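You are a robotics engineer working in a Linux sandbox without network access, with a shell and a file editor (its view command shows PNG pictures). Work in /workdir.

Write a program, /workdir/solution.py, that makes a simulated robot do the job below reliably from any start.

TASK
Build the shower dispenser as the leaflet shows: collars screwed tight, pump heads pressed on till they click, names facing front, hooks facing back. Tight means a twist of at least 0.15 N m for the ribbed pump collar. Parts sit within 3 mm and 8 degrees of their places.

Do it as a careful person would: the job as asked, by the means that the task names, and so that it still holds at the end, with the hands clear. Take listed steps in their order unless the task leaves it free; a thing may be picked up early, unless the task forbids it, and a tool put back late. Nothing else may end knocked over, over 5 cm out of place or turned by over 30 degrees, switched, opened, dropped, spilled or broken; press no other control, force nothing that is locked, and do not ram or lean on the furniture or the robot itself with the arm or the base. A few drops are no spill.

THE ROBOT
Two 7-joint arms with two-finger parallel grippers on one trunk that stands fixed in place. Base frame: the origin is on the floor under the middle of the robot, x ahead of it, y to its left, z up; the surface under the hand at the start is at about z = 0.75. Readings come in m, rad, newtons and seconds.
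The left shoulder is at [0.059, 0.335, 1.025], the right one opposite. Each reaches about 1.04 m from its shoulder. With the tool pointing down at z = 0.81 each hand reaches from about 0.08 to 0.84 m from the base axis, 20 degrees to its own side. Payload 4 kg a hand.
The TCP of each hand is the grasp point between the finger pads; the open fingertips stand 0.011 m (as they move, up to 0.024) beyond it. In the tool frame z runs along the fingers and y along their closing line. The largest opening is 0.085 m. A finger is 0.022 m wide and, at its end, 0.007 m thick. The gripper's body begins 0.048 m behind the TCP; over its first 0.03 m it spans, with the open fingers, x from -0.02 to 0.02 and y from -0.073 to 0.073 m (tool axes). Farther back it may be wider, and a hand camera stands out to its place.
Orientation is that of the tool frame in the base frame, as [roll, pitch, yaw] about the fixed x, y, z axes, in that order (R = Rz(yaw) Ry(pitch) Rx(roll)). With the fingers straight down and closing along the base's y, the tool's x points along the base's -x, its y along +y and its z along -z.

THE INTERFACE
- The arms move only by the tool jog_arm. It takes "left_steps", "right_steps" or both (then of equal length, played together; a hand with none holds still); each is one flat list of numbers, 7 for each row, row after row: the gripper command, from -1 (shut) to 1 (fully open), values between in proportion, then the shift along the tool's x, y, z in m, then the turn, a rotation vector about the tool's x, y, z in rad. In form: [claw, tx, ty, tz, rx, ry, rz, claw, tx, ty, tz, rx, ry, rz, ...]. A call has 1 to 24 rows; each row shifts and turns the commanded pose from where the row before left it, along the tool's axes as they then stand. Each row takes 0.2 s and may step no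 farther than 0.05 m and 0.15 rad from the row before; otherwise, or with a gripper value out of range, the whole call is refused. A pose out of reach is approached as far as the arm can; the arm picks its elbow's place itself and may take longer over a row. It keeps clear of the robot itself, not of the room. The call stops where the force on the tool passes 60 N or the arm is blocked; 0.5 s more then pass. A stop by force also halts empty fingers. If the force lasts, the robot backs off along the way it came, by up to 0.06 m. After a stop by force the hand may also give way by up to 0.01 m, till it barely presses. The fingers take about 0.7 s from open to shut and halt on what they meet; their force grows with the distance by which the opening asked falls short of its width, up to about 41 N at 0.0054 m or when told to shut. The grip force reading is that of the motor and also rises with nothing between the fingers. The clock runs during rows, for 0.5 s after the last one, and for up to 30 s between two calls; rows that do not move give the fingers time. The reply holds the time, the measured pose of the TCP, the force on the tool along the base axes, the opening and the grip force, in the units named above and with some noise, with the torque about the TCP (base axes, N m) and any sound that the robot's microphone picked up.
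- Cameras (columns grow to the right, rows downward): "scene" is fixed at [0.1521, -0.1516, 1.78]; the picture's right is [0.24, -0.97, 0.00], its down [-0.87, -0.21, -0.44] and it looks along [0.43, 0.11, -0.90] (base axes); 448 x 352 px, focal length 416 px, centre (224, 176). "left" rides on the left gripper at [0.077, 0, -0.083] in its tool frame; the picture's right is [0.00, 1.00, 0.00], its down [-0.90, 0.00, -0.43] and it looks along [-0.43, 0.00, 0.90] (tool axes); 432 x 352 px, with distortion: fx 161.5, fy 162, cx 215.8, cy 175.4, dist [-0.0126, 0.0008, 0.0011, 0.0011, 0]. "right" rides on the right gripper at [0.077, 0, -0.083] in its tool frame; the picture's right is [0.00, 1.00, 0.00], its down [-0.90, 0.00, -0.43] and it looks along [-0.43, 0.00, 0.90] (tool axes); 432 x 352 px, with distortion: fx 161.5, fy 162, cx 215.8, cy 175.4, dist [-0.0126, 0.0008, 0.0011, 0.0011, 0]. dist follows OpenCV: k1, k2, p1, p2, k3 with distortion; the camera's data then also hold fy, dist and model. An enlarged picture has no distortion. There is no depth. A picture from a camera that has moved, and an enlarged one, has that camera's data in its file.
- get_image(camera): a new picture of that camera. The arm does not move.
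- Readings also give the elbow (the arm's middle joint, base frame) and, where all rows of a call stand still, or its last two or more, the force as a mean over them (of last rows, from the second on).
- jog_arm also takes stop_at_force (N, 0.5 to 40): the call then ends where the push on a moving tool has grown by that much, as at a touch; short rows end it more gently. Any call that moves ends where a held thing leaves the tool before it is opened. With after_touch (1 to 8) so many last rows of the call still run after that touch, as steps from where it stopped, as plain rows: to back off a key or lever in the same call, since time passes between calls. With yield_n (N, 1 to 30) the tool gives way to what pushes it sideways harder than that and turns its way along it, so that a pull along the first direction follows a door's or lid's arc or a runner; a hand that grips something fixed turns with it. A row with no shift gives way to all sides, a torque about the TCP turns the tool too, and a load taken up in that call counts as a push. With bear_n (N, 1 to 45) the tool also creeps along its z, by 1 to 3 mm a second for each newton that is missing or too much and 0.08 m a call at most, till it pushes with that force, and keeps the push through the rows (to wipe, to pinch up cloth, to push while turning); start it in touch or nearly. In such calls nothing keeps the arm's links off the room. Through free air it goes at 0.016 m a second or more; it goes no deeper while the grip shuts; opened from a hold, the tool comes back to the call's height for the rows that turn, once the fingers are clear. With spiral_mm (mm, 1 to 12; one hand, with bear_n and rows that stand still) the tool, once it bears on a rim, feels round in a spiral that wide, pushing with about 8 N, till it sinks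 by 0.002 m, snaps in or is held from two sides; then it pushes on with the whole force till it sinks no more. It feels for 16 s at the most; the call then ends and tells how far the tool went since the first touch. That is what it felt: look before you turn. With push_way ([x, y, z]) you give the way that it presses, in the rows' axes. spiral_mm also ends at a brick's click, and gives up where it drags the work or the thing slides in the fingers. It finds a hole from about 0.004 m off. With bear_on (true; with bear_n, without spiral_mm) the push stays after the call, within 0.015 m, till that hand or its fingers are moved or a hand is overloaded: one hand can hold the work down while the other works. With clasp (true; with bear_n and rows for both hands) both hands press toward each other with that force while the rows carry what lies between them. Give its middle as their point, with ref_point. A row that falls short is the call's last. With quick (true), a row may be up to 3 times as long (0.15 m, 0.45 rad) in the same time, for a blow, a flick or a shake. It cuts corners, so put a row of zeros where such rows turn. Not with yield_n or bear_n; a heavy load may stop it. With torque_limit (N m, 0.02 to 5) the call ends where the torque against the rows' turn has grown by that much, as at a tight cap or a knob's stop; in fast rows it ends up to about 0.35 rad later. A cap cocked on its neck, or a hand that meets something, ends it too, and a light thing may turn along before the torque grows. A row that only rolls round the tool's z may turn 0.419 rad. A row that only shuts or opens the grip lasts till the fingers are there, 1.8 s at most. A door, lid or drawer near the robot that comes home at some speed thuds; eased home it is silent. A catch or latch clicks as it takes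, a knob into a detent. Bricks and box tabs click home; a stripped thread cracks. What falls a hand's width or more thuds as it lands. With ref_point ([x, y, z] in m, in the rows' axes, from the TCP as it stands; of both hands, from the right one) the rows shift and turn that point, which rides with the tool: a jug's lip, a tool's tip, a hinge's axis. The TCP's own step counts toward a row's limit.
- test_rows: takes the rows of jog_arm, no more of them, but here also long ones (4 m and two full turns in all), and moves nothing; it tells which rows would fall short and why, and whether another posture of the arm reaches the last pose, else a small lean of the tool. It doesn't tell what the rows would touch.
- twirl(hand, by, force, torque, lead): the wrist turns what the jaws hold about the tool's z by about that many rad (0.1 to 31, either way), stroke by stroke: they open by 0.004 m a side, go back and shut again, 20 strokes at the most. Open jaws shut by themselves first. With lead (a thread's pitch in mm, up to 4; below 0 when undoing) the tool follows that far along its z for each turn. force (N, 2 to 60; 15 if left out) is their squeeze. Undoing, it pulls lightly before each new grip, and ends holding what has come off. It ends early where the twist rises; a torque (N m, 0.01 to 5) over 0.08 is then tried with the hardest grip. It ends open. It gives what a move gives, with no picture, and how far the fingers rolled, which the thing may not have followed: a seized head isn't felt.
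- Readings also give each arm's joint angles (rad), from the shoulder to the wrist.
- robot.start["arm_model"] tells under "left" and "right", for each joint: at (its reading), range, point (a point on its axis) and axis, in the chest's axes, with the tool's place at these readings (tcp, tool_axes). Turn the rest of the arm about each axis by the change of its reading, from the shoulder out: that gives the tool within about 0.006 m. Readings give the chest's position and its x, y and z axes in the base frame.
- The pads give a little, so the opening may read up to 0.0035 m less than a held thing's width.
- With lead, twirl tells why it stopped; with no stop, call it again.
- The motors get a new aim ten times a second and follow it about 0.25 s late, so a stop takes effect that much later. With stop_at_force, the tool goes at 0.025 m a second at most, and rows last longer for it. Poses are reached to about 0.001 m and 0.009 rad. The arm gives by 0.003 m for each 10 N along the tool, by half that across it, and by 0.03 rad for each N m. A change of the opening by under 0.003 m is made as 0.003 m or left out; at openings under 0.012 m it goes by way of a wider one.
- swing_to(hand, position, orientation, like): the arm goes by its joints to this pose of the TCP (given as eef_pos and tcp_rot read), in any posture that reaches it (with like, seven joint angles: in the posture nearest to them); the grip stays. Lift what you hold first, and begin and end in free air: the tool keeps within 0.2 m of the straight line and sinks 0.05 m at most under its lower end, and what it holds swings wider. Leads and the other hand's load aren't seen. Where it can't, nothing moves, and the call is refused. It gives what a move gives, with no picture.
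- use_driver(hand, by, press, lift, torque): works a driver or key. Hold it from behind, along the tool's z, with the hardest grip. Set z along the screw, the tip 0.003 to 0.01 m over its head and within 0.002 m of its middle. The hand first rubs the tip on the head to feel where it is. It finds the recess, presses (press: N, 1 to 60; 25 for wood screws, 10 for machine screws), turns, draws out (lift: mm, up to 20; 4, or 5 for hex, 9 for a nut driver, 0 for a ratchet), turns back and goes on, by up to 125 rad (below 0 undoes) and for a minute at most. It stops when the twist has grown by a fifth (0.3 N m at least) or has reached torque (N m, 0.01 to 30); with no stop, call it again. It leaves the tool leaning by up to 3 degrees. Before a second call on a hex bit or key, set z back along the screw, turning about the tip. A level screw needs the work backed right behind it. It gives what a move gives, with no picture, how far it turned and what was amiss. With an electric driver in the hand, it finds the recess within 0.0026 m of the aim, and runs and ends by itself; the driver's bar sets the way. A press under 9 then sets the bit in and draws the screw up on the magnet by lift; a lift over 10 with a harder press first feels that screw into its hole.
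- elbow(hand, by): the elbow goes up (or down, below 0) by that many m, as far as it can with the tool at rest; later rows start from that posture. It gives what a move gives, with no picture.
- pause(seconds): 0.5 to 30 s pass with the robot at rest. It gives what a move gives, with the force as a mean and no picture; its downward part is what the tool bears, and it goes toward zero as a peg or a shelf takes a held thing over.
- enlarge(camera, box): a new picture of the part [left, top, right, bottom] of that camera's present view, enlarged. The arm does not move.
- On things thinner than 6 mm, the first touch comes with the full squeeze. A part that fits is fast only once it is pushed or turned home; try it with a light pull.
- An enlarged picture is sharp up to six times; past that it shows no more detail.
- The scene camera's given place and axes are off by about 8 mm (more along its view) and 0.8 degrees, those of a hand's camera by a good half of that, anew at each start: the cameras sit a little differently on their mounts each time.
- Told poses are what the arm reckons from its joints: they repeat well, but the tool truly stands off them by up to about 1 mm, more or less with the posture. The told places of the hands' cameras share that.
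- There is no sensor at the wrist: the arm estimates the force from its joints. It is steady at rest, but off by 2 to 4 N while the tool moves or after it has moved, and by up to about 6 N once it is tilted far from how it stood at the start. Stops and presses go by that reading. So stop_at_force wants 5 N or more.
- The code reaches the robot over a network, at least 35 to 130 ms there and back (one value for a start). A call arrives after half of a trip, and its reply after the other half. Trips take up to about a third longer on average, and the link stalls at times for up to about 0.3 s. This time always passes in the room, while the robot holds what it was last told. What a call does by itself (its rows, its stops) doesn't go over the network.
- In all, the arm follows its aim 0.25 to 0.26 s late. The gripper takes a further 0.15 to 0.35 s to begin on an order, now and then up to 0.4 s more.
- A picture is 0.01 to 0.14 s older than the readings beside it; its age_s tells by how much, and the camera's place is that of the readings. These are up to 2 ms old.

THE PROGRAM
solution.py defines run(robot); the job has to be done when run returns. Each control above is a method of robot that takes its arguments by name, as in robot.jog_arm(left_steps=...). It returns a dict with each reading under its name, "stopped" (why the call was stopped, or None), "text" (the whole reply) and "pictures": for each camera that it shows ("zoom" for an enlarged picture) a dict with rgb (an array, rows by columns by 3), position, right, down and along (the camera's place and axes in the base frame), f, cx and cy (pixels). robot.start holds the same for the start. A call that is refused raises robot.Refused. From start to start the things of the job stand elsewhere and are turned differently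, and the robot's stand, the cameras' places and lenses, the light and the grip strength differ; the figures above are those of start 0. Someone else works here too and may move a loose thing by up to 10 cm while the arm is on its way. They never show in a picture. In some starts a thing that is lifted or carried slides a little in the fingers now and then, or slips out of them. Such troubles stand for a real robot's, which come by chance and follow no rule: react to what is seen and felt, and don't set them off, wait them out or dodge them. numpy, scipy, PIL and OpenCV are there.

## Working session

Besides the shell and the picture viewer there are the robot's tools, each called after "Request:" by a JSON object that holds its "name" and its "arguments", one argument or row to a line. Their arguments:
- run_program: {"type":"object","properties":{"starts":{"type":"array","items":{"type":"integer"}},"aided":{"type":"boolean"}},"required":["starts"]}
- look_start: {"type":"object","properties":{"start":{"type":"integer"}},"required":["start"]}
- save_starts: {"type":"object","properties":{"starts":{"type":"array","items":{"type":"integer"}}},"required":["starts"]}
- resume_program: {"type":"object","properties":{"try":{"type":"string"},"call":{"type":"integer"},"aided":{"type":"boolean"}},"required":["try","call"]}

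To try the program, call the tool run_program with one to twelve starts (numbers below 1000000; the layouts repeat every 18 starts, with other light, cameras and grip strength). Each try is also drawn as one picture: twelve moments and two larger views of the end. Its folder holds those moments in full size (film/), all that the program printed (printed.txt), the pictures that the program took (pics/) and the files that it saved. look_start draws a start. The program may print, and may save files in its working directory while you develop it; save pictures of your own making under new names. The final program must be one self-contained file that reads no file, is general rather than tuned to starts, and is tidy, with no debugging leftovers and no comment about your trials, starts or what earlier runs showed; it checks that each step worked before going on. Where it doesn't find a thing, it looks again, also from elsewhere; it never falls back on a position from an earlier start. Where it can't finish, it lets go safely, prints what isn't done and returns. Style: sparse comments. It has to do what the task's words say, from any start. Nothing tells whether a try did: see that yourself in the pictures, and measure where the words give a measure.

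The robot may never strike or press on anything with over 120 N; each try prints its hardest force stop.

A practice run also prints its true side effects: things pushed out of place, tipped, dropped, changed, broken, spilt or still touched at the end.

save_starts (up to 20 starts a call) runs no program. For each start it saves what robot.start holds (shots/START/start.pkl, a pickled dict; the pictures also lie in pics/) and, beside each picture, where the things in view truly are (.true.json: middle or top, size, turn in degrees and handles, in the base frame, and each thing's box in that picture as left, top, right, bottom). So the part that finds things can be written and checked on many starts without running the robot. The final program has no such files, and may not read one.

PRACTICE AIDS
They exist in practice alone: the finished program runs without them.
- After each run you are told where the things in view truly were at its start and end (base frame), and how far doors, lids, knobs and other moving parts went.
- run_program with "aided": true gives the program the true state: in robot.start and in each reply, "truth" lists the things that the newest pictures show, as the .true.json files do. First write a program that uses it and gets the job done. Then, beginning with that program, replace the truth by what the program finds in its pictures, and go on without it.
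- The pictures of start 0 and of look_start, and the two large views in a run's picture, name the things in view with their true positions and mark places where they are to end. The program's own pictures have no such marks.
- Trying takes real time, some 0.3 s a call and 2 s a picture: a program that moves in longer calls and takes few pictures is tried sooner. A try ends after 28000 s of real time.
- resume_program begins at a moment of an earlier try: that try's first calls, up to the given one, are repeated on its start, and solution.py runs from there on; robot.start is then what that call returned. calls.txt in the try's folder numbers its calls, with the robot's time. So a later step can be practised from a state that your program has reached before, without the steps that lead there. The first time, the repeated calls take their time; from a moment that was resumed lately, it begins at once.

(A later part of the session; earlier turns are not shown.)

```bash
cd /workdir && cat src/a_geometry.py src/b_parts.py
```

```text
"""Builds the shower dispenser. Things are found by fitting their edges to hand-camera pictures."""
import collections
import functools
import itertools

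import cv2
import numpy as np
from scipy.ndimage import uniform_filter
from scipy.optimize import least_squares
from scipy.spatial.distance import cdist
from scipy.spatial.transform import Rotation

MM = 0.001
DEG = np.pi / 180
X, Y, Z = np.eye(3)
DOWN = np.diag([-1.0, 1.0, -1.0])


class Trouble(Exception):
    """The job can't go on."""


class Lost(Trouble):
    """A step went amiss; the part may be looked for and taken again."""


class Slipped(Lost):
    """The held part has left the fingers."""


def turn(vector):
    return cv2.Rodrigues(np.asarray(vector, float))[0]


def turn_vector(matrix):
    return Rotation.from_matrix(matrix).as_rotvec()


def frame(place=(0, 0, 0), axes=np.eye(3)):
    pose = np.eye(4)
    pose[:3, :3], pose[:3, 3] = axes, place
    return pose


def shifted(pose, by):
    return frame(pose[:3, 3] + by, pose[:3, :3])


def inverse(pose):
    return frame(-pose[:3, :3].T @ pose[:3, 3], pose[:3, :3].T)


def apply(pose, points):
    return np.asarray(points, float) @ pose[:3, :3].T + pose[:3, 3]


def unit(v):
    return v / np.maximum(np.linalg.norm(v, axis=-1, keepdims=True), 1e-12)


def wrap(angle, period=2 * np.pi):
    return (angle + period / 2) % period - period / 2


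def angle_between(a, b):
    return np.arccos(np.clip(unit(a) @ unit(b), -1, 1))


def swing(a, b):
    """The shortest turn that takes direction a to direction b."""
    return turn(unit(np.cross(a, b)) * angle_between(a, b))


def heading(axes):
    return np.arctan2(axes[1, 0], axes[0, 0])


def downward(place, yaw=0.0):
    return frame(place, turn(Z * yaw) @ DOWN)


def square_grid(span, step, heights=(0,)):
    steps = np.arange(-span, span + step / 2, step)
    return np.array(list(itertools.product(steps, steps, heights)))


def lowest(shape, pose):
    return apply(pose, shape.cloud)[:, 2].min()


def best_of(options):
    """The tuple that starts with the highest score."""
    return max(options, key=lambda option: option[0])


class Shape:
    """Convex solids and the edges they show, given in mm.

    boxes: (x0, x1, y0, y1, z0, z1); cones: (r0, z0, r1, z1); rings: (r, z); frames: (x0, x1, y0, y1, z);
    lines: pairs of points; fillers: boxes that hide things but show no edges of their own.
    """

    def __init__(self, boxes=(), cones=(), rings=(), frames=(), lines=(), fillers=(), spacing=2.0):
        self.spacing = spacing
        self.cones = np.reshape(cones, (-1, 4)) * MM
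        lines = list(lines)
        for x0, x1, y0, y1, z0, z1 in boxes:
            frames = [*frames, (x0, x1, y0, y1, z0), (x0, x1, y0, y1, z1)]
            lines += [((x, y, z0), (x, y, z1)) for x in (x0, x1) for y in (y0, y1)]
        for x0, x1, y0, y1, z in frames:
            lines += [((x, y0, z), (x, y1, z)) for x in (x0, x1)] + [((x0, y, z), (x1, y, z)) for y in (y0, y1)]
        edges = [self.along(np.multiply(a, MM), np.multiply(b, MM)) for a, b in lines]
        for r, z in rings:
            a = np.linspace(0, 2 * np.pi, 4 * max(3, round(1.6 * r / spacing)), endpoint=False)
            edges.append(np.c_[r * MM * np.cos(a), r * MM * np.sin(a), z * MM + 0 * a, -np.sin(a), np.cos(a), 0 * a])
        self.edges = np.vstack(edges) if edges else np.zeros((0, 6))

        self.solids = []
        for box in np.reshape([*boxes, *fillers], (-1, 6)) * MM:
            self.solids.append((np.vstack([-np.eye(3), np.eye(3)]), np.r_[-box[::2], box[1::2]]))
        a = np.linspace(0, 2 * np.pi, 16, endpoint=False)
        for r0, z0, r1, z1 in self.cones:
            sides = unit(np.c_[np.cos(a), np.sin(a), 0 * a + (r0 - r1) / (z1 - z0)])
            reach = 0.98 * r0 * np.hypot(*sides[0, :2]) + sides[:, 2] * z0
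            self.solids.append((np.vstack([sides, -Z, Z]), np.r_[reach, -z0, z1]))

        self.cloud = np.vstack([self.edges[:, :3]] + [self.outline(d)[:, :3] for d in (X, Y)])
        if len(self.cloud):
            self.middle = (self.cloud.min(0) + self.cloud.max(0)) / 2
            self.radius = np.linalg.norm(self.cloud - self.middle, axis=1).max()

    def along(self, a, b):
        length = np.linalg.norm(b - a)
        n = max(1, round(length / (self.spacing * MM)))
        return np.c_[a + np.outer((np.arange(n) + 0.5) / n, b - a), np.tile((b - a) / length, (n, 1))]

    def outline(self, eye):
        edges = [np.zeros((0, 6))]
        distance, bearing = np.hypot(*eye[:2]) + 1e-9, np.arctan2(eye[1], eye[0])
        for r0, z0, r1, z1 in self.cones:
            cosine = (r0 + (r1 - r0) * (eye[2] - z0) / (z1 - z0)) / distance
            if abs(cosine) < 1:
                for a in bearing + np.arccos(cosine) * np.array([-1, 1]):
                    out = np.array([np.cos(a), np.sin(a), 0])
                    edges.append(self.along(r0 * out + z0 * Z, r1 * out + z1 * Z))
        return np.vstack(edges)

    def hides(self, points, eye, margin=-0.15 * MM):
        hidden = np.zeros(len(points), bool)
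        for normals, offsets in self.solids:
            room = offsets + margin - points @ normals.T
            rate = (eye - points) @ normals.T
            at = room / np.where(abs(rate) < 1e-12, 1e-12, rate)
            enter = np.where(rate <= -1e-12, at, 0).max(1).clip(0)
            hidden |= enter < np.where(rate > -1e-12, at, 1).min(1).clip(None, 1)
        return hidden

    def gap(self, points):
        """About how far each point is outside the shape."""
        return np.min([(points @ normals.T - offsets).max(1) for normals, offsets in self.solids], axis=0)

    def seen_from(self, eye):
        edges = np.vstack([self.edges, self.outline(eye)])
        return edges[~self.hides(edges[:, :3], eye)]


def finger_reach(opening):
    return np.interp(opening / MM, [0, 15, 30, 50, 70, 85], [24, 24.5, 23.6, 21, 16.1, 11]) * MM


def gripper_boxes(opening):
    inner, tip = opening / MM / 2, finger_reach(opening) / MM
    half = [(-11, 11, inner, inner + 7, tip - 38, tip), (-8, 8, inner + 7, inner + 14, tip - 38, tip - 7),
            (-14, 14, inner + 2, inner + 24, tip - 52, tip - 36),
            (-20, 20, inner + 4, max(inner + 31, 58), -80, tip - 48)]
    mirrored = [(x0, x1, -y1, -y0, z0, z1) for x0, x1, y0, y1, z0, z1 in half]
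    return half + mirrored + [(-20, 20, -40, 40, -98, -48)]


@functools.lru_cache(maxsize=32)
def gripper(opening, sweep=0):
    """The hand with its camera and wrist, and the room that they sweep on a way in of so many mm."""
    behind = [(-56, -20, -20, 20, -120, -83), (38, 101, -17, 17, -128, -81), (35, 78, -50, 50, -172, -138),
              (-38, 38, -38, 38, -320, -96)]
    return Shape(boxes=np.subtract(gripper_boxes(opening) + behind, (0, 0, 0, 0, sweep, 0)), spacing=8)


# The base has its origin in the middle of its top, with x to the back; every part has its origin at its foot.
PITCH = 68
BASE = Shape(
    fillers=[(-30, 30, -128, 128, -34, 0), (-54, -30, -102, 102, -34, -14)],
    frames=[(-30, 30, -128, 128, 0)]
    + [(-23.8, 23.8, y - 23.8, y + 23.8, 0) for y in (-PITCH, 0, PITCH)]
    + [(-49.6, -44.4, y - 20.6, y + 20.6, -14) for y in (-PITCH, 0, PITCH)]
    + [(13.5, 18.5, y - 7.5, y + 7.5, 0) for y in (-113, 113)],
    lines=[((-54, -102, -14), (-54, 102, -14))] + [((-54, y, -14), (-32, y, -14)) for y in (-102, 102)],
    spacing=4)
PLATE = Shape(boxes=[(-1.7, 1.7, -19.9, 19.9, 0.5, 35.7)])
BOTTLE = Shape(
    fillers=[(-22.2, 22.2, -22.2, 22.2, 2, 61), (-18, 18, -18, 18, 61, 67)],
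    cones=[(12.2, 73, 12.2, 85)], rings=[(11.4, 85.9), (8.8, 85.9)],
    lines=[((x, y, 3), (x, y, 60)) for x in (-22.4, 22.4) for y in (-22.4, 22.4)]
    + [line for s in (-22.9, 22.9) for z in (1.5, 64)
       for line in (((s, -20, z), (s, 20, z)), ((-20, s, z), (20, s, z)))],
    spacing=2.5)
SEAL = Shape(cones=[(8, 0, 8, 7.2), (11.85, 7.2, 11.85, 10)],
             rings=[(11.85, 10), (6.15, 10), (11.85, 7.2), (7.2, 0), (6, 0)], spacing=1.2)
PUMP = Shape(
    cones=[(2.6, 0, 2.6, 39), (2.6, 39, 5.7, 45), (5.7, 45, 5.7, 72), (12, 72, 12, 74), (7, 74, 7, 90),
           (3.5, 90, 3.5, 104)],
    rings=[(2.3, 0), (12, 72), (12, 74), (6.8, 90), (2.7, 104.2)], spacing=1.5)
COLLAR = Shape(cones=[(16.1, 0, 16.1, 17.5)], rings=[(16.3, 0), (13.2, 0), (16, 17.5), (7.55, 17.5)], spacing=1.5)
HEAD = Shape(cones=[(10.3, 0, 10.3, 10.5), (10.3, 10.5, 12.4, 15), (12.4, 15, 12.4, 19)],
             boxes=[(-37.2, -12, -4.05, 4.05, 11.7, 17.6)], rings=[(10.3, 0), (4.9, 0), (12.4, 19), (12.4, 15)],
             spacing=1.5)
HOOK = Shape(
    fillers=[(-2, 2, -7, 7, 0, 108), (-2, 26, -7, 7, 105, 108), (23, 26, -7, 7, 84, 108)],
    frames=[(-2, 26, -7, 7, 108), (-2, 2, -7, 7, 0), (23, 26, -7, 7, 84)],
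    lines=[line for y in (-7, 7) for line in (
        ((-2, y, 0), (-2, y, 108)), ((2, y, 0), (2, y, 105)), ((2, y, 105), (23, y, 105)),
        ((23, y, 84), (23, y, 105)), ((26, y, 84), (26, y, 108)))])

PADS = Shape(lines=[((11, y, -13.2), (11, y, 12)) for y in (-5.8, 5.8)] + [((11, -5, -13.2), (11, 5, -13.2))], spacing=1)
SHEET = Shape(fillers=[(0, 8, -218, 218, 0, 305)], lines=[((0, -218, z), (0, 218, z)) for z in range(0, 306, 30)],
              spacing=10)
SHEET_IN_BASE = frame([0.186, 0, -0.044], turn(Y * 24 * DEG))

COLOURS = {"orange": (5, 45, 0.5), "green": (85, 165, 0.3), "blue": (190, 245, 0.35)}  # hues, least saturation
BASE_HEIGHT = 34 * MM
MAT_THICKNESS = 10 * MM
QUARTER, HALF, WHOLE = np.pi / 2, np.pi, 2 * np.pi
PINCH = 360  # in place of a slant: a grasp that is made to fit the part as it lies
SLANTS = (0, 40, 90, 140, 180, PINCH)  # of the grasps, from the part's top


class Rest:
    """A way for a part to stand or lie: its origin's height over the mat, its attitude, the holder it stands in."""

    def __init__(self, height, axes=np.eye(3), period=WHOLE, play=0.15, holder=None):
        self.height, self.axes, self.period, self.play = height * MM, axes, period, play * DEG
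        self.hidden = holder[2] * MM if holder else -0.05
        self.holder = holder and Shape(boxes=[(-holder[0], holder[0], -holder[1], holder[1], 0, holder[2])])

    def beside_mat(self):
        return Rest((self.height - MAT_THICKNESS) / MM, self.axes, self.period, self.play / DEG)


Grasp = collections.namedtuple("Grasp", "width slant pose")  # pose: the tool's, in the part's frame


def grip_at(width, x, z, twist, slant=0, flip=0, centre=0):
    """Fingertips at x and z (mm), slanted from the part's axis and twisted about it."""
    tips = frame([centre * MM, 0, 0], turn(Z * twist * DEG)) @ frame([x * MM, 0, z * MM], turn(Y * slant * DEG))
    return Grasp(width * MM, slant, tips @ downward(finger_reach(width * MM) * Z, flip * DEG))


def slanted(width, twists, *places, centre=0):
    """A grasp from below serves to lay the part on its side, where the camera has to be on top."""
    return [grip_at(width, x, z, twist, slant, flip, centre)
            for slant, x, z in places for twist in twists for flip in ((0,) if 90 < slant < 180 else (0, 180))]


def pinches(shape, pose, level):
    """Grasps from above on any stretch of a part that lies in that pose, square to it or where it is narrowest."""
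    grasps, bearing = [], np.arctan2(*pose[1::-1, 2 if abs(pose[2, 2]) < 0.9 else 0])
    leans = [turn(Y * pitch * DEG) @ turn(X * roll * DEG) for pitch in (0, 22, -22, 44, -44) for roll in (0, 15, -15)]
    for z in np.arange(5 * MM, shape.cloud[:, 2].max() - 2 * MM, 12 * MM):
        slab, options = shape.cloud[abs(shape.cloud[:, 2] - z) < 6 * MM], []
        middle = apply(pose, (slab.min(0) + slab.max(0)) / 2)
        floor = np.clip(level, lowest(shape, pose), apply(pose, slab)[:, 2].min()) + MM
        points = apply(pose, np.vstack([shape.cloud, shape.outline(apply(inverse(pose), middle + Z))[:, :3]]))
        for yaw, lean, along in itertools.product(range(0, 360, 30), leans, (0, 6 * MM, -6 * MM)):
            axes = turn(Z * (bearing + yaw * DEG)) @ lean @ DOWN
            local = (points - middle) @ axes
            across = local[abs(local[:, 0] - along) < 11 * MM, 1]
            width = round(np.ptp(across), 3)
            tool = frame(middle + axes @ [along, (across.min() + across.max()) / 2, -finger_reach(width)], axes)
            depth = min(10 * MM, (floor - lowest(gripper(width), tool)) / axes[2, 2]) if width < 0.06 else 0
            if depth > 0.5 * MM:
                options.append((yaw, Grasp(width, PINCH, inverse(pose) @ tool @ frame(depth * Z))))
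        narrowest = min((grasp.width for _, grasp in options), default=0)
        grasps += [grasp for yaw, grasp in options if yaw in SQUARE or grasp.width < narrowest + 3 * MM]
    return grasps


class Kind:
    """In mm: seat is the place in the base, entry how far the part goes in, inside how near its seat it is past
    every rim, hidden how much is then out of sight. Tipped are rests that it may fall into but isn't put down in."""

    def __init__(self, name, shape, period, seat, entry, inside, hidden, grasps, stored=None, standing=None, lying=(),
                 upturned=None, tipped=()):
        self.name, self.shape, self.period, self.grasps = name, shape, period, grasps
        self.seat, self.entry, self.inside, self.hidden = np.multiply(seat, MM), entry * MM, inside * MM, hidden * MM
        self.stored, self.standing, self.lying, self.upturned, self.tipped = stored, standing, lying, upturned, tipped
        self.top = shape.cloud[:, 2].max()

    def rests(self, anyhow):
        """The way that the part is laid out, or every way that it may have come to rest."""
        if not anyhow:
            return [self.stored or self.standing]
        loose = [rest for rest in (self.standing, *self.lying, self.upturned, *self.tipped) if rest]
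        return [rest for rest in (self.stored, *loose, *(rest.beside_mat() for rest in loose)) if rest]

    def leanings(self):
        """Rough rests for a part that is propped up by something."""
        attitudes = [turn(Y * tilt * DEG) @ turn(Z * roll) for tilt in range(18, 163, 18)
                     for roll in np.arange(0, self.period or 0.1, 45 * DEG)]
        return [Rest(-(self.shape.cloud @ axes[2]).min() / MM, axes) for axes in attitudes]


ROUND, SQUARE = range(0, 360, 15), (0, 90, 180, 270)
PLATES = Kind("name plate", PLATE, WHOLE, (-47, 0, -28), 14, 7, 15,
              [grip_at(40, 0, 21, twist) for twist in (0, 180)] + slanted(40, (0, 180), (40, 6.5, 22), (90, -2, 20)),
              stored=Rest(2, period=HALF, play=1, holder=(7, 25, 17)),
              lying=[Rest(1.7, turn(Y * side * QUARTER), HALF) for side in (1, -1)],
              tipped=[Rest(-0.5, period=HALF), Rest(19.9, turn(X * QUARTER), HALF)])
BOTTLES = Kind("bottle", BOTTLE, QUARTER, (0, 0, -26), 26, 13, 27,
               [grip_at(46, 0, 40, twist) for twist in SQUARE] + slanted(46, SQUARE, (40, -8.8, 25.5), (90, -16.5, 34)),
               standing=Rest(0, period=QUARTER, play=1), lying=[Rest(23, turn(Y * QUARTER), play=2)])
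SEALS = Kind("neck seal", SEAL, 0, (0, 0, 53), 7, 5.2, 7,
             [grip_at(23.5, 0, 3.3, twist) for twist in ROUND] + slanted(16, ROUND[::2], (135, -6.8, -2))
             + slanted(23.5, ROUND[::2], (40, -4, 8.5), (80, -7.5, 10), (180, 0, 9)),
             stored=Rest(10, period=0, holder=(7, 7, 10)), standing=Rest(0, period=0),
             lying=[Rest(7.3, turn(Y * 68 * DEG), play=2), Rest(10, turn(Y * 80 * DEG), play=5)],
             upturned=Rest(10, turn(X * HALF), 0))
PUMPS = Kind("pump", PUMP, 0, (0, 0, -9), 72, 40, 71,
             [grip_at(14, 0, 74.9, twist) for twist in ROUND] + slanted(14, (180,), (40, -2.5, 84), (90, -7, 87)),
             stored=Rest(2, period=0, play=0.5, holder=(7, 7, 73)), lying=[Rest(2.6, turn(Y * 82.7 * DEG), play=0.5)])
COLLARS = Kind("collar", COLLAR, 0, (0, 0, 50), 45, 14, -1,
               [grip_at(31.2, 0, 3, twist) for twist in ROUND]
               + slanted(31.2, ROUND[::2], (40, -5, 8.5), (90, -8, 8.8), (140, -5, 9), (180, 0, 14.5)),
               standing=Rest(0, period=0), lying=[Rest(16.2, turn(Y * QUARTER))],
               upturned=Rest(17.5, turn(X * HALF), 0))
HEADS = Kind("pump head", HEAD, WHOLE, (0, 0, 86), 11, 8.8, -1,
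             [grip_at(24.7, 0, 4, side + twist) for side in (0, 180) for twist in (-30, -15, 0, 15, 30)]
             + slanted(24.7, (-30, 0, 30, 150, 180, 210), (40, -3, 9)) + slanted(20.6, (-79, 79), (135, -5.5, 2.2))
             + slanted(49.6, (-79, 79), (40, -1.3, 10), (80, -6.6, 15), centre=-12.6)
             + slanted(24.7, (-30, 0, 30), (180, 0, 17)),
             standing=Rest(0), lying=[Rest(10.2, swing(unit([0.19, side, 0.2]), Z), play=2) for side in (0.96, -0.96)],
             upturned=Rest(19, turn(X * HALF), play=1), tipped=[Rest(4.2, turn(Y * -24 * DEG), play=1)])
HOOKS = Kind("hook", HOOK, WHOLE, (16, 0, -26), 26, 13, 27,
             [grip_at(28, 0, 94, 270, 10, flip, centre=12) for flip in (0, 180)]
             + slanted(28, (90, 270), (40, 3.5, 94), (90, -4.5, 94), centre=12)
             + slanted(14, (0,), (40, 8.5, 96), (90, 4, 99)) + slanted(14, (180,), (35, -12, 96), (80, -16, 99)),
             stored=Rest(1, turn(Y * 3 * DEG), play=1.5, holder=(7, 12, 22)),
             lying=[Rest(7, turn(X * QUARTER)), Rest(7, turn(X * -QUARTER)), Rest(2, turn(Y * -QUARTER)),
                    Rest(1.9, turn(Y * 74 * DEG))])
# The part that each one goes on, and the height on that part above which it is in sight.
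GOES_ON = {SEALS: (BOTTLES, 72 * MM), PUMPS: (SEALS, 7 * MM), COLLARS: (PUMPS, 71 * MM), HEADS: (PUMPS, 78 * MM)}


class Part:
    def __init__(self, kind, pose, rest, quality, colour=None):
        self.kind, self.pose, self.rest, self.quality, self.colour = kind, pose, rest, quality, colour
        self.column = self.in_base = None

    def __str__(self):
        return f"{self.colour} {self.kind.name}" if self.colour else self.kind.name

    @property
    def seated(self):
        return self.in_base is not None

    @property
    def middle(self):
        return apply(self.pose, self.kind.shape.middle)

    @property
    def cloud(self):
        return apply(self.pose, self.kind.shape.cloud)
```

```bash
cd /workdir && cat src/c_vision.py
```

```text
class View:
    """An undistorted picture. mount is the camera's error (shift, turn), shared with its hand."""

    def __init__(self, picture, mount, tool, opening):
        self.rgb = picture["rgb"]
        self.smooth = cv2.GaussianBlur(self.rgb.astype(np.float32), (0, 0), 0.9)
        self.f, self.centre = picture["f"], np.array([picture["cx"], picture["cy"]]) - 0.5
        u, _, v = np.linalg.svd(np.c_[picture["right"], picture["down"], picture["along"]])
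        self.told = frame(picture["position"], u @ v)
        self.mount, self.tool = mount, tool
        self.fingers = Shape(fillers=gripper_boxes(opening))
        gx, gy = (cv2.Sobel(self.smooth, cv2.CV_32F, *d) / 8 for d in ((1, 0), (0, 1)))
        doubled = np.dstack([(gx * gx - gy * gy).mean(2), 2 * (gx * gy).mean(2)])
        power = np.linalg.norm(doubled, axis=2, keepdims=True)
        self.faint = max(1.5, 2.5 * np.sqrt(np.percentile(power, 40)))
        self.directions = doubled / (power + self.faint ** 2)
        self.fields = {}
        self.busy = cv2.blur(np.linalg.norm(self.directions, axis=2), (9, 9))
        greys = self.smooth[np.ptp(self.smooth, axis=2) < 0.25 * self.smooth.max(2)]
        cast = unit(np.median(greys, axis=0) + 1) * 3 ** 0.5 if len(greys) > 2000 else 1
        self.hue, self.saturation, self.value = cv2.split(
            cv2.cvtColor(np.float32(self.smooth / cast / 255), cv2.COLOR_RGB2HSV))
        self.tinted = {colour: self.tint(colour, COLOURS[colour][2]) for colour in COLOURS}

    def tint(self, colour, saturation):
        low, high, _ = COLOURS[colour]
        return np.float32((self.hue > low) & (self.hue < high) & (self.saturation > saturation) & (self.value > 0.08))

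    def filled(self, colour, point):
        """Where the colour shows, with holes up to a bottle neck's width near the point filled in."""
        size = int(0.022 / self.pixel_size(point)) | 1
        return cv2.morphologyEx(self.tinted[colour], cv2.MORPH_CLOSE, np.ones((size, size)))

    def edge_field(self, reach):
        """For eight ways that an edge may run: how clearly one passes within so many pixels."""
        if reach not in self.fields:
            angles = np.arange(8) * np.pi / 4
            field = np.float32([self.directions @ (np.cos(a), np.sin(a)) for a in angles]).clip(0) ** 2
            disc = cv2.getStructuringElement(cv2.MORPH_ELLIPSE, (2 * reach + 1,) * 2)
            field = np.array([cv2.dilate(layer, disc) for layer in field])
            field -= 0.6 * np.array([cv2.blur(layer, (4 * reach + 7,) * 2) for layer in field])
            field[:, [0, -1]] = field[:, :, [0, -1]] = np.nan
            self.fields[reach] = field
        return self.fields[reach]

    @property
    def camera(self):
        return self.told @ frame(self.mount[:3], turn(self.mount[3:]))

    def project(self, points):
        local = apply(inverse(self.camera), points)
        return local[..., :2] / np.maximum(local[..., 2:], 1e-3) * self.f + self.centre

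    def on_level(self, pixels, height):
        camera = self.camera
        rays = np.c_[(np.reshape(pixels, (-1, 2)) - self.centre) / self.f, np.ones(np.size(pixels) // 2)]
        rays = rays @ camera[:3, :3].T
        return camera[:3, 3] + rays * ((height - camera[2, 3]) / np.minimum(rays[:, 2], -1e-3))[:, None]

    def shows(self, points, margin=0.3 * MM):
        pixels = self.project(points)
        inside = ((pixels > 2) & (pixels < np.array(self.rgb.shape[1::-1]) - 3)).all(-1)
        to_tool = inverse(self.tool)
        return inside & ~self.fingers.hides(apply(to_tool, points), apply(to_tool, self.camera[:3, 3]), margin)

    def pixel_size(self, point):
        return max(apply(inverse(self.camera), point)[2], 0.02) / self.f

    def read(self, image, points):
        return sample(image, self.project(points)[None])[0]

    def edges_of(self, shape, pose, floor=-np.inf, others=(), anywhere=False):
        """The shape's edge points in sight (in its own frame) and the picture's normals there."""
        eye = self.camera[:3, 3]
        edges = shape.seen_from(apply(inverse(pose), eye))
        points = apply(pose, edges[:, :3])
        keep = points[:, 2] > floor
        if not anywhere:
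            keep &= self.shows(points)
        for other, at in others:
            keep &= ~other.hides(apply(inverse(at), points), apply(inverse(at), eye), -0.5 * MM)
        tangents = self.project(points + MM * edges[:, 3:] @ pose[:3, :3].T) - self.project(points)
        keep &= np.linalg.norm(tangents, axis=1) > 0.15 * MM / self.pixel_size(pose[:3, 3])
        return edges[keep, :3], unit(tangents[keep, ::-1] * [1, -1])

    def nearest_edges(self, pixels, normals, reach):
        """How far along each normal the likeliest edge lies, and how clear it is (0 to 1)."""
        steps = np.arange(-np.ceil(reach) - 1, np.ceil(reach) + 1.1, 0.5)
        line = pixels[:, None] + steps[:, None] * normals[:, None]
        aside = 1.5 * (normals[:, ::-1] * [1, -1])[:, None]
        left, middle, right = (sample(self.smooth, line + k * aside) for k in (-1, 0, 1))
        mean = (left + middle + right) / 3
        across = np.sqrt(((mean[:, 2:] - mean[:, :-2]) ** 2).mean(2))
        lengthwise = np.sqrt(((right - left)[:, 1:-1] ** 2).mean(2)) / 3
        a, b, c = across[:, :-2], across[:, 1:-1], across[:, 2:]
        clear = b ** 2 / (b ** 2 + self.faint ** 2 + (2.5 * lengthwise[:, 1:-1]) ** 2) * ((b >= a) & (b > c))
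        steps = steps[2:-2]
        best = np.argmax(clear * b ** 0.3 * np.exp(-(steps / reach) ** 2), axis=1)
        a, b, c, clear = (v[np.arange(len(best)), best] for v in (a, b, c, clear))
        return steps[best] + 0.25 * np.clip((a - c) / np.minimum(a - 2 * b + c, -1e-6), -2, 2), clear


def sample(image, pixels):
    pixels = np.clip(pixels, -10, 2000).astype(np.float32)
    return cv2.remap(image, pixels[..., 0], pixels[..., 1], cv2.INTER_LINEAR, borderMode=cv2.BORDER_REPLICATE)


def both_ways(normals):
    """Weights for the edges that run mainly one way and for those across them: one long line is no match."""
    return (normals @ np.linalg.eigh(normals.T @ normals)[1]) ** 2


def balanced(total, count):
    count = count + 1e-9
    return np.prod((total.clip(0) / count) ** (0.2 + 0.6 * count / count.sum(-1, keepdims=True)), axis=-1)


def support(shape, pose, views, floor=-np.inf, others=()):
    """The share of the shape's edges that the pictures bear out; less if little of it is in sight."""
    total, count, possible = np.zeros(2), np.zeros(2), 0
    for view in views:
        points, normals = view.edges_of(shape, pose, floor, others)
        possible = max(possible, len(view.edges_of(shape, pose, floor, anywhere=True)[0]))
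        if len(points):
            slack = max(0.9, 0.4 * MM / view.pixel_size(pose[:3, 3]))
            offsets, clear = view.nearest_edges(view.project(apply(pose, points)), normals, 1.5 * slack)
            weights = both_ways(normals)
            total += (clear * np.exp(-0.5 * (offsets / slack) ** 2)) @ weights
            count += weights.sum(0)
    return float(balanced(total, count) * min(1, count.sum() / (0.45 * possible + 1)))


def fit(shape, pose, views, spread, axes=np.eye(3), reach=2.5 * MM, floor=-np.inf, others=(), mount_spread=None,
        pivot=None):
    """Moves the pose onto the pictures' edges. spread: how far it may be off along and about the given axes.

    With mount_spread the camera's mount is corrected as well.
    """
    pivot = apply(pose, shape.middle) if pivot is None else pivot
    spread = np.r_[spread, [] if mount_spread is None else mount_spread] + 1e-7
    start, state, first_mount = pose, np.zeros(len(spread)), views[0].mount.copy()
    for window in np.r_[np.geomspace(reach, 0.6 * MM, 7), 0.5 * MM, 0.5 * MM]:
        rows, errors = [np.diag(1 / spread)], [-state / spread]
        for view in views:
            points, normals = view.edges_of(shape, pose, floor, others)
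            if len(points) < 5:
                continue
            points, camera, size = apply(pose, points), view.camera, view.pixel_size(pivot)
            span = max(1.5, window / size)
            offsets, clear = view.nearest_edges(view.project(points), normals, span)
            local = apply(inverse(camera), points)
            slope = np.c_[normals, -(normals * local[:, :2]).sum(1) / local[:, 2]] * view.f / local[:, 2:]
            world = slope @ camera[:3, :3].T
            columns = [world @ axes, np.cross(points - pivot - axes @ state[:3], world) @ axes]
            if mount_spread is not None:
                columns += [-slope, -np.cross(local, slope)]
            weight = np.sqrt(clear / (1 + (2.5 * offsets / span) ** 2)) / max(0.7, 0.6 * span)
            rows.append(np.hstack(columns) * weight[:, None])
            errors.append(offsets * weight)
        state += np.linalg.lstsq(np.vstack(rows) * spread, np.concatenate(errors), rcond=None)[0] * spread
        pose = frame(pivot + axes @ state[:3], turn(axes @ state[3:6])) @ shifted(start, -pivot)
        if mount_spread is not None:
            views[0].mount[:] = first_mount + state[6:]
    return pose


def match(shape, poses, shifts, views, slack, floor=-np.inf, others=(), points_used=70):
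    """Rough scores for every pose moved by every shift, from how the pictures' edges run."""
    total, count = np.zeros((2, len(poses), len(shifts), 2))
    for view in views:
        centre = apply(poses[0], shape.middle)
        if not view.shows(centre + shifts, -3 * MM).any():
            continue
        field = view.edge_field(int(np.clip(round(slack / view.pixel_size(centre) - 0.3), 0, 6)))
        to_camera = inverse(view.camera)
        moves = (shifts @ to_camera[:3, :3].T).astype(np.float32)
        for i, pose in enumerate(poses):
            points, normals = view.edges_of(shape, pose, floor, others, anywhere=True)
            if len(points) < 5:
                continue
            chosen = np.linspace(0, len(points) - 1, min(points_used, len(points))).astype(int)
            ways = np.round(np.arctan2(normals[chosen, 1], normals[chosen, 0]) * 8 / np.pi).astype(int) % 8
            local = apply(to_camera @ pose, points[chosen]).astype(np.float32) + moves[:, None]
            columns, rows = (np.clip(local[..., k] / local[..., 2] * view.f + (view.centre[k] + 0.5), 0,
                                     field.shape[2 - k] - 1).astype(np.int32) for k in (0, 1))
            seen, weights = field[ways, rows, columns], both_ways(normals[chosen]) / len(chosen)
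            total[i] += np.nan_to_num(seen) @ weights
            count[i] += np.isfinite(seen) @ weights
    return balanced(total, count) * (1 - 0.6 * np.exp(-count.sum(2)))


def colour_share(shape, pose, colour, views, floor=-np.inf, others=()):
    """The share of the shape that shows the colour, where no other bottle is in line with it."""
    points = apply(pose, shape.middle + 0.7 * (shape.cloud - shape.middle))
    points, seen = points[points[:, 2] > floor + 2 * MM], []
    for view in views:
        eye, keep = view.camera[:3, 3], view.shows(points)
        for other, at in others:
            if other is BOTTLE:
                keep &= ~other.hides(apply(inverse(at), 2 * points - eye), apply(inverse(at), eye), 2 * MM)
        seen += list(view.read(view.tinted[colour], points)[keep])
    return np.mean(seen) if len(seen) > 0.2 * len(points) else 0.0


def candidates(shape, rest, level, views, low, high, colour=None, grid=2.5 * MM, yaws=None, tile=0.09):
    """(score, pose) of the best match in each patch where the shape's middle may lie between low and high."""
    if yaws is None:
        spread = np.linalg.norm(((shape.cloud - shape.middle) @ rest.axes.T)[:, :2], axis=1).max()
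        yaws = np.linspace(0, rest.period, max(1, round(rest.period * spread / (1.7 * grid))), endpoint=False)
    in_sight = shape.cloud[(shape.cloud @ rest.axes.T)[:, 2] + rest.height > rest.hidden]
    middle = (in_sight.min(0) + in_sight.max(0)) / 2
    height = level + rest.height + (rest.axes @ middle)[2]
    steps = np.arange(-tile / 2, tile / 2, grid)
    all_shifts = np.array([(a, b, 0) for a in steps for b in steps])
    found = []
    for x, y in itertools.product(*(np.arange(a, b, tile) + tile / 2 for a, b in zip(low, high))):
        places = all_shifts + (x, y, height)
        likely, sighted = np.zeros(len(places)), np.zeros(len(places))
        for view in views:
            size = max(3, int(2 * shape.radius / view.pixel_size(places[0])))
            hint = view.filled(colour, places[0]) if colour else cv2.dilate(view.busy, np.ones((size // 2 + 1,) * 2))
            sighted += view.shows(places)
            likely += view.shows(places) * view.read(hint, places)
        shifts = all_shifts[(likely > (0.45 if colour else 0.3) * sighted) & (places[:, :2] <= high).all(1)]
        if not len(shifts):
            continue
        turns = [turn(Z * yaw) @ rest.axes for yaw in yaws]
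        poses = [frame((x, y, height) - axes @ middle, axes) for axes in turns]
        scores = match(shape, poses, shifts, views, grid / 2, level + rest.hidden)
        for _ in range(3):
            i, k = np.unravel_index(scores.argmax(), scores.shape)
            if scores[i, k] > 0.08:
                found.append((scores[i, k], shifted(poses[i], shifts[k])))
            scores[:, np.linalg.norm(shifts - shifts[k], axis=1) < 4 * grid] = 0
    return sorted(found, key=lambda c: -c[0])


def base_near(pose, view):
    """The quality and the pose of the base, as a camera has it whose mount isn't known yet."""
    shifts = square_grid(28 * MM, 2 * MM, np.arange(-28, 29, 4) * MM)
    scores = match(BASE, [pose], shifts, [view], 1.5 * MM, points_used=200)
    pose = fit(BASE, shifted(pose, shifts[scores.argmax()]), [view], [5 * MM] * 3 + [0.02, 0.02, 0.04], reach=5 * MM)
    return support(BASE, pose, [view]), pose


def refined(kind, rest, level, pose, views, colour=None, reach=3 * MM, others=()):
    """The part fitted near the pose, as it rests."""
    floor = level + rest.hidden
    spread = [4 * MM, 4 * MM, 0.3 * MM + 0.03 * rest.play, rest.play, rest.play, 0.15 if rest.period else 0]
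    others = [(shape, at) for shape, at in others if shape.gap(apply(inverse(at), pose[None, :3, 3])) < 0.15]
    pose = fit(kind.shape, pose, views, spread, reach=reach, floor=floor, others=others)
    quality = support(kind.shape, pose, views, floor, others)
    cloud = apply(pose, kind.shape.cloud)
    cloud = cloud[cloud[:, 2] > floor + 3 * MM]
    gaps = [shape.gap(apply(inverse(at), cloud)) for shape, at in others]
    if any((gap < MM).mean() > 0.45 or (gap < -1.5 * MM).mean() > 0.1 for gap in gaps):
        quality = 0
    if len(views) > 1 and sum(view.shows(apply(pose, kind.shape.middle[None]))[0] for view in views) < 2:
        quality *= 0.75
    if colour:
        quality *= min(1, colour_share(kind.shape, pose, colour, views, floor, others) / 0.7)
    return Part(kind, pose, rest, quality, colour)


def askew(kind, level, pose, views, colour, others, reach=6 * MM):
    """The part fitted near the pose, leaning on something or propped up by it."""
    pose = fit(kind.shape, pose, views, [reach] * 3 + [0.15] * 3, reach=reach)
    rest = Rest((pose[2, 3] - level) / MM, pose[:3, :3], play=3)
    part = refined(kind, rest, level, pose, views, colour, reach / 2, others)
    part.quality -= 0.03 if -MAT_THICKNESS - 3 * MM < part.cloud[:, 2].min() - level < 0.08 else 1
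    return part


def coloured_bodies(colour, level, views, low, high, step=6 * MM):
    """The middles of bottle-sized spaces that show the colour from every side."""
    spans = [np.arange(a, b, step) for a, b in zip((*low, level - 0.01), (*high, level + 0.13))]
    grid = np.stack(np.meshgrid(*spans, indexing="ij"), -1)
    points, (hits, seen) = grid.reshape(-1, 3), np.zeros((2, grid[..., 0].size))
    for view in views:
        shown = view.shows(points)
        mask = view.filled(colour, view.on_level(view.centre, level + 0.06)[0])
        seen += shown
        hits += shown * sample(mask, view.project(grid).reshape(len(grid), -1, 2)).ravel()
    full = uniform_filter(np.float32((hits > 0.7 * seen) & (seen > 1)).reshape(grid.shape[:3]), 9, mode="constant")
    middles, full = [], full.ravel()
    while full.max() > 0.4 and len(middles) < 2:
        near = np.linalg.norm(points - points[full.argmax()], axis=1) < 0.07
        middles.append(points[near & (full > 0.85 * full.max())].mean(0))
        full[near] = 0
    return middles


def askew_bottles(colour, level, views, low, high, others):
    """Bottles in any attitude and at any height."""
    attitudes = [turn(Z * bearing) @ turn(Y * tilt) @ turn(Z * (roll - bearing))
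                 for tilt in np.arange(0, 106, 15) * DEG for roll in np.arange(0, 90, 18) * DEG
                 for bearing in np.linspace(0, WHOLE, max(1, round(22 * np.sin(tilt))), endpoint=False)]
    across, upward = np.arange(-10, 11, 4) * MM, np.arange(-21, 15, 7) * MM
    shifts, parts = np.array(list(itertools.product(across, across, upward))), []
    for middle in coloured_bodies(colour, level, views, low, high):
        near = sorted(views, key=lambda v: -v.shows(middle + 2 * shifts).mean() / v.pixel_size(middle))[:4]
        poses = [frame(middle - axes @ BOTTLE.middle, axes) for axes in attitudes]
        scores = match(BOTTLE, poses, shifts, near, 2.5 * MM)
        for i in np.argsort(-scores.max(1))[:16]:
            parts.append(askew(BOTTLES, level, shifted(poses[i], shifts[scores[i].argmax()]), views, colour, others))
    return parts


def leaning(kind, level, views, low, high, colour, others):
    """Parts that are propped up by something."""
    guesses = [guess for rest in kind.leanings()
               for guess in candidates(kind.shape, rest, level, views, low, high, colour, 4 * MM, tile=0.14)[:4]]
    guesses.sort(key=lambda guess: -guess[0])
    return [askew(kind, level, pose, views, colour, others) for _, pose in guesses[:40]]


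def perched(kind, seat, view):
    """The part somewhere over its seat, at any lean."""
    leans = [turn(tilt * DEG * turn(Z * bearing)[:, 0]) for tilt in (0, 9, 18, 27)
             for bearing in np.linspace(0, WHOLE, 1 + tilt // 2, endpoint=False)]
    middle = frame(Z * kind.top / 2)
    poses = [seat @ middle @ frame(axes=lean) @ inverse(middle) for lean in leans]
    shifts = square_grid(6 * MM, 1.5 * MM, np.arange(0, 30, 1.5) * MM)
    scores = match(kind.shape, poses, shifts, [view], 0.8 * MM, points_used=120)
    guesses = [shifted(poses[i], shifts[scores[i].argmax()]) for i in np.argsort(-scores.max(1))[:12]]
    return max((askew(kind, seat[2, 3], pose, [view], None, (), 1.5 * MM) for pose in guesses), key=lambda p: p.quality)


def spot(kind, level, views, low, high, colour=None, others=(), anyhow=False, tries=20):
    """Possible parts of a kind in the pictures, the best first and no two in one place."""
    grid, parts = 3.5 * MM if kind is BOTTLES else 2.5 * MM, []
    rests = kind.rests(anyhow or kind is BOTTLES)
    for rest in rests:
        guesses = candidates(kind.shape, rest, level, views, low, high, colour, grid)[:tries // min(3, len(rests))]
        parts += [refined(kind, rest, level, pose, views, colour, 1.3 * grid, others) for _, pose in guesses]
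    if kind is BOTTLES and not any(part.quality > 0.57 for part in parts):
        parts += askew_bottles(colour, level, views, low, high, others)
    elif anyhow:
        likely = sorted((p for p in parts if not p.rest.holder), key=lambda p: -p.quality)[:10]
        parts += [askew(kind, level, p.pose, views, colour, others) for p in likely]
        if not any(part.quality > 0.54 for part in parts) and (high - low).max() < 0.3:
            parts += leaning(kind, level, views, low, high, colour, others)
    distinct = []
    for part in sorted(parts, key=lambda p: -p.quality):
        if all(np.linalg.norm(part.middle - other.middle) > kind.shape.radius for other in distinct):
            distinct.append(part)
    return distinct


def held_pose(kind, hold, view):
    """The held part's pose in the tool frame, and its quality. It may have slid, swung or rolled between the pads."""
    shape, axes = kind.shape, view.tool[:3, :3]
    pivot = apply(view.tool, 16 * MM * Z)

    def guesses(axis, angles, shifts, count=3):
        poses = [frame(pivot, turn(axis * a * DEG)) @ shifted(start, -pivot) for a in angles]
        scores = match(shape, poses, shifts, [view], 0.4 * MM, points_used=150)
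        best = np.unravel_index(np.argsort(-scores, None)[:count], scores.shape)
        return [shifted(poses[i], shifts[k]) for i, k in zip(*best)]

    def best_fit(poses, aside=0.3 * MM, along=MM, swinging=0.002):
        spread = [aside, MM, along, 0.1 * shape.radius, swinging, 0.004]
        poses = [fit(shape, pose, [view], spread, axes, 1.2 * MM, pivot=pivot) for pose in poses]
        return best_of((support(shape, pose, [view]), pose) for pose in poses)

    start, steps = view.tool @ hold, np.arange(-2, 2.1, 0.5)
    rolls = steps if kind in (PUMPS, HOOKS) else [0]
    quality, pose = best_fit([start] + guesses(axes[:, 0], rolls, np.outer(steps, MM * axes[:, 1])), along=0.3 * MM)
    down = np.outer(np.arange(-3, 14), -MM * Z)
    twists = range(-20, 21) if kind is HEADS else [0]
    for other, margin in ((best_fit(guesses(axes[:, 2], twists, down)), 0.08),
                          (best_fit(guesses(axes[:, 1], range(-16, 17), down), swinging=0.02), 0.15)):
        if other[0] > max(0.42, quality + margin):
            quality, pose = other
    if quality < 0.5:
        anywhere = np.vstack([down + axes[:, 0] * x * MM for x in range(-7, 8)])
        other = best_fit(guesses(axes[:, 1], range(-24, 25), anywhere, 12), MM, MM, 0.02)
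        if other[0] > max(0.42, quality + 0.08):
            quality, pose = other
    return inverse(view.tool) @ pose, quality


def lettering(pose, view):
    """The face of a name plate that is in view (-1 or 1 along its x), and the height of the white letters on it."""
    side = np.sign(apply(inverse(pose), view.camera[:3, 3])[0])
    spots = np.array(list(itertools.product([2 * side], np.arange(-14, 14, 0.4), np.arange(4, 32, 0.4)))) * MM
    saturation, white = (view.read(image, apply(pose, spots)) for image in (view.saturation, view.smooth.min(2)))
    letters = (saturation < 0.55 * np.median(saturation)) | (white > 1.4 * np.median(white) + 10)
    return side, np.median(spots[letters, 2]) if letters.mean() > 0.04 else None
```

```bash
cd /workdir && cat src/d_hand.py
```

```text
class Link:
    """The robot and its newest readings."""

    def __init__(self, robot):
        self.robot, self.readings, self.heard = robot, robot.start, ""

    def do(self, control, **arguments):
        self.readings = getattr(self.robot, control)(**arguments)
        self.heard += str(self.readings.get("heard", ""))
        return self.readings


class Hand:
    CAMERA = frame([0.077, 0, -0.083], np.array([[0, -0.903, -0.430], [1, 0, 0], [0, -0.430, 0.903]]))
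    WRIST = 0.3095  # from the tool back to the wrist
    FOLDED, REACH = 0.24, 0.734  # from the shoulder to the wrist

    def __init__(self, link, name):
        self.link, self.name, self.side = link, name, 1 if name == "left" else -1
        self.shoulder, self.mount = np.array([0.06, 0.33 * self.side, 1.025]), np.zeros(6)
        self.aim, self.claw = self.pose, 1.0
        self.base = None  # the base's pose as this hand's camera and arm have it
        self.part = self.hold = None  # what it holds, and that part's pose in the tool frame
        self.width = self.gripped = 0.0  # the part's width, and the opening that it was taken with

    def reading(self, key):
        return self.link.readings[f"{self.name}_{key}"]

    @property
    def pose(self):
        axes = Rotation.from_euler("xyz", self.reading("tcp_rot")).as_matrix()
        return frame(self.reading("eef_pos"), axes)

    @property
    def opening(self):
        return self.reading("opening")

    @property
    def load(self):
        return self.pose @ self.hold

    def attitude(self, pose):
        """The tool's lean from straight down, and its yaw counted within the wrist's range."""
        lean = swing(-Z, pose[:3, 2])
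        return turn_vector(lean), self.side * 2.35 + wrap(heading(lean.T @ pose[:3, :3] @ DOWN) - self.side * 2.35)

    def least_yaw(self, place):
        """How far the hand must be turned outward at a place for its last joint to stay in range."""
        x, y, _ = place - self.shoulder
        return np.arctan2(self.side * y, x) - 0.24

    def within_reach(self, pose, spare=0.0):
        """The pose, moved on its level if it is too far from the shoulder or too near."""
        arm = pose[:3, 3] - self.WRIST * pose[:3, 2] - self.shoulder
        far, farthest = np.hypot(*arm[:2]), np.sqrt(max(0, (self.REACH - spare) ** 2 - arm[2] ** 2))
        return shifted(pose, arm * [1, 1, 0] * (np.clip(far, self.FOLDED + spare, farthest) / far - 1))

    def suits(self, pose):
        """Whether the arm and the wrist can take up the pose."""
        lean, yaw = self.attitude(pose)
        outward, above = unit((pose[:3, 3] - self.shoulder) * [1, 1, 0]), shifted(pose, 0.06 * Z)
        ahead, aside = pose[:3, 2] @ outward, self.side * pose[:3, 2] @ np.cross(Z, outward)
        least = self.least_yaw(pose[:3, 3])
        low, high = least + max(0, -1.1 * aside - 0.1), min(least, 0) + 5.3 - max(0, 1.2 * (ahead + aside) - 0.2)
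        return (low < self.side * yaw < high and np.linalg.norm(lean) < 58 * DEG and ahead > -0.38
                and np.array_equal(self.within_reach(above, 0.01), above))

    def easy(self, place):
        return downward(place, self.side * max(0, self.least_yaw(place) + 0.3))

    def send(self, poses, **options):
        """Plays the poses as rows. True if the arm was stopped on the way."""
        for first in range(0, len(poses), 24):
            batch, rows, start = poses[first:first + 24], [], self.aim
            for pose in batch:
                step = inverse(self.aim) @ pose
                rows += [self.claw, *step[:3, 3], *turn_vector(step[:3, :3])]
                self.aim = pose
            stopped = self.link.do("jog_arm", **{f"{self.name}_steps": [float(v) for v in rows]}, **options)["stopped"]
            if stopped and self.part and "left the tool" in stopped:
                self.aim = self.pose
                self.lose()
            if stopped:
                way = unit(self.aim[:3, 3] - start[:3, 3])
                on_line = shifted(start, way * (way @ (self.pose[:3, 3] - start[:3, 3])))
                self.aim = on_line if self.near(on_line) else self.pose
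                return True
        return False

    def near(self, pose, slack=1.0):
        off = inverse(self.pose) @ pose
        return (np.linalg.norm(off[:3, 3]) < 1.8 * MM * slack
                and np.linalg.norm(turn_vector(off[:3, :3])) < 0.016 * slack)

    def path(self, targets, step):
        poses, start = [], self.aim
        lean, yaw = self.attitude(start)
        wrist = self.side * (2.5 - self.reading("joint angles")[6])
        yaw = wrist + wrap(yaw - wrist)
        for target in targets:
            new_lean, new_yaw = self.attitude(target)
            way = target[:3, 3] - start[:3, 3]
            angle = np.linalg.norm(new_lean - lean) + abs(new_yaw - yaw)
            n = int(max(1, np.ceil(np.linalg.norm(way) / step), np.ceil(angle / 0.135)))
            for t in np.arange(1, n + 1) / n:
                axes = turn(lean + t * (new_lean - lean)) @ turn(Z * (yaw + t * (new_yaw - yaw))) @ DOWN
                poses.append(frame(start[:3, 3] + t * way, axes))
            start, lean, yaw = target, new_lean, new_yaw
        return poses

    def go(self, *targets, step=0.04):
        """Moves through free air to the last target and comes to rest there."""
        targets = [self.within_reach(target) for target in targets]
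        for _ in range(4):
            if self.send(self.path(targets, step) + [targets[-1]] * 2):
                raise Lost(f"the {self.name} arm met something")
            if not self.near(self.aim):
                self.send([self.aim] * 4)
            if self.near(self.aim):
                return
            self.aim, targets = self.pose, targets[-1:]
        if not self.near(targets[-1], 3):
            raise Lost(f"the {self.name} arm can't reach its place")

    def unwind(self):
        """If the wrist has turned over, goes up and back to the posture that the arm began in."""
        angles = self.reading("joint angles")
        if angles[5] < -0.5 or abs(angles[4]) > 2.9:
            self.send(self.path([shifted(self.aim, Z * max(0, 1.08 - self.aim[2, 3]))], 0.03))
            self.link.do("swing_to", hand=self.name, position=[0.46, 0.25 * self.side, 1.1], orientation=[HALF, 0, HALF],
                         like=self.link.robot.start[f"{self.name}_joint angles"])
            self.aim = self.pose

    def trim(self, point, place, ways=(1, 1, 0)):
        """Brings a point fixed to the tool to a place. The arm ignores steps much under a millimetre."""
        for tolerance in (0.5 * MM, 1.1 * MM):
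            error = (place - apply(self.pose, point)) * ways
            if np.linalg.norm(error) > tolerance:
                self.send([shifted(self.aim, error)] * 2)

    def bump(self, by, force=6, step=2 * MM):
        """Moves till the force rises. True if it did."""
        return self.send(self.path([shifted(self.aim, by)], step), stop_at_force=force)

    def feel(self, by, force=6, step=2 * MM):
        """Moves till a touch that is felt twice in one place, as the force reading may also jump in free air."""
        goal, last = self.aim[:3, 3] + by, np.zeros(3)
        for _ in range(5):
            if not self.bump(goal - self.aim[:3, 3], force, step):
                return False
            if np.linalg.norm(self.pose[:3, 3] - last) < 0.8 * MM:
                break
            last = self.pose[:3, 3]
        return True

    def push(self, way, force):
        """Presses straight down. A load bends the arm outward, so past the way to go the aim leans back."""
        there = shifted(self.aim, -way * Z)
        outward = unit((there[:3, 3] - self.shoulder) * [1, 1, 0])
        poses = self.path([there, shifted(there, -0.032 * (Z + 0.15 * outward))], 3 * MM)
        self.send(poses, **({"stop_at_force": force} if force <= 40 else {}))

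    def grip(self, opening):
        self.claw = float(np.clip(opening / 0.0425 - 1, -1, 1))
        self.send([self.aim])

    def take(self, soft=False):
        """Shuts the fingers on something of the expected width, afresh if it squashes and isn't meant to."""
        for _ in range(5):
            self.grip(0)
            self.gripped = self.opening
            if (0.3 * self.width if soft else self.width - 3.5 * MM) < self.gripped < self.width + 3.5 * MM:
                return True
            self.grip(self.width + 12 * MM)
            if not 0.5 * self.width < self.gripped < self.width:
                break
        return False

    def lose(self):
        part, self.part = self.part, None
        raise Slipped(f"the {part} has slipped out")

    def check_grip(self):
        if self.opening < 0.6 * self.gripped:
            self.lose()

    def let_go(self):
        self.part = None
        self.grip(self.width + 9 * MM)

    def sight_pads(self):
        """Corrects the camera's mount sideways by where the shut pads appear."""
        view = self.look(apply(self.pose, PADS.cloud))
        view.fingers = Shape()
        pose = fit(PADS, view.tool, [view], [0.5 * MM, 2 * MM, 0.5 * MM, 0, 0, 0], view.tool[:3, :3], 2 * MM)
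        if support(PADS, pose, [view]) > 0.4:
            self.mount[0] -= (inverse(view.tool) @ pose)[1, 3]

    def look(self, points, border=8 * MM):
        """An enlarged picture that takes in the points."""
        points = np.reshape(points, (-1, 3))
        camera = self.pose @ self.CAMERA @ frame(self.mount[:3], turn(self.mount[3:]))
        local = apply(inverse(camera), points)
        depth = np.maximum(local[:, 2:], 0.02)
        size, f = np.array([432, 352]), 161.5
        low = np.clip(((local[:, :2] - border) / depth).min(0) * f + size / 2, 0, size)
        high = np.clip(((local[:, :2] + border) / depth).max(0) * f + size / 2, 0, size)
        half = size * np.clip(((high - low) / size).max(), 1 / 6, 0.9) / 2
        middle = np.clip((low + high) / 2, half, size - half)
        box = [int(round(v)) for v in (*(middle - half), *(middle + half))]
        picture = self.link.robot.enlarge(camera=self.name, box=box)["pictures"]["zoom"]
        return View(picture, self.mount, self.pose, self.opening)
```

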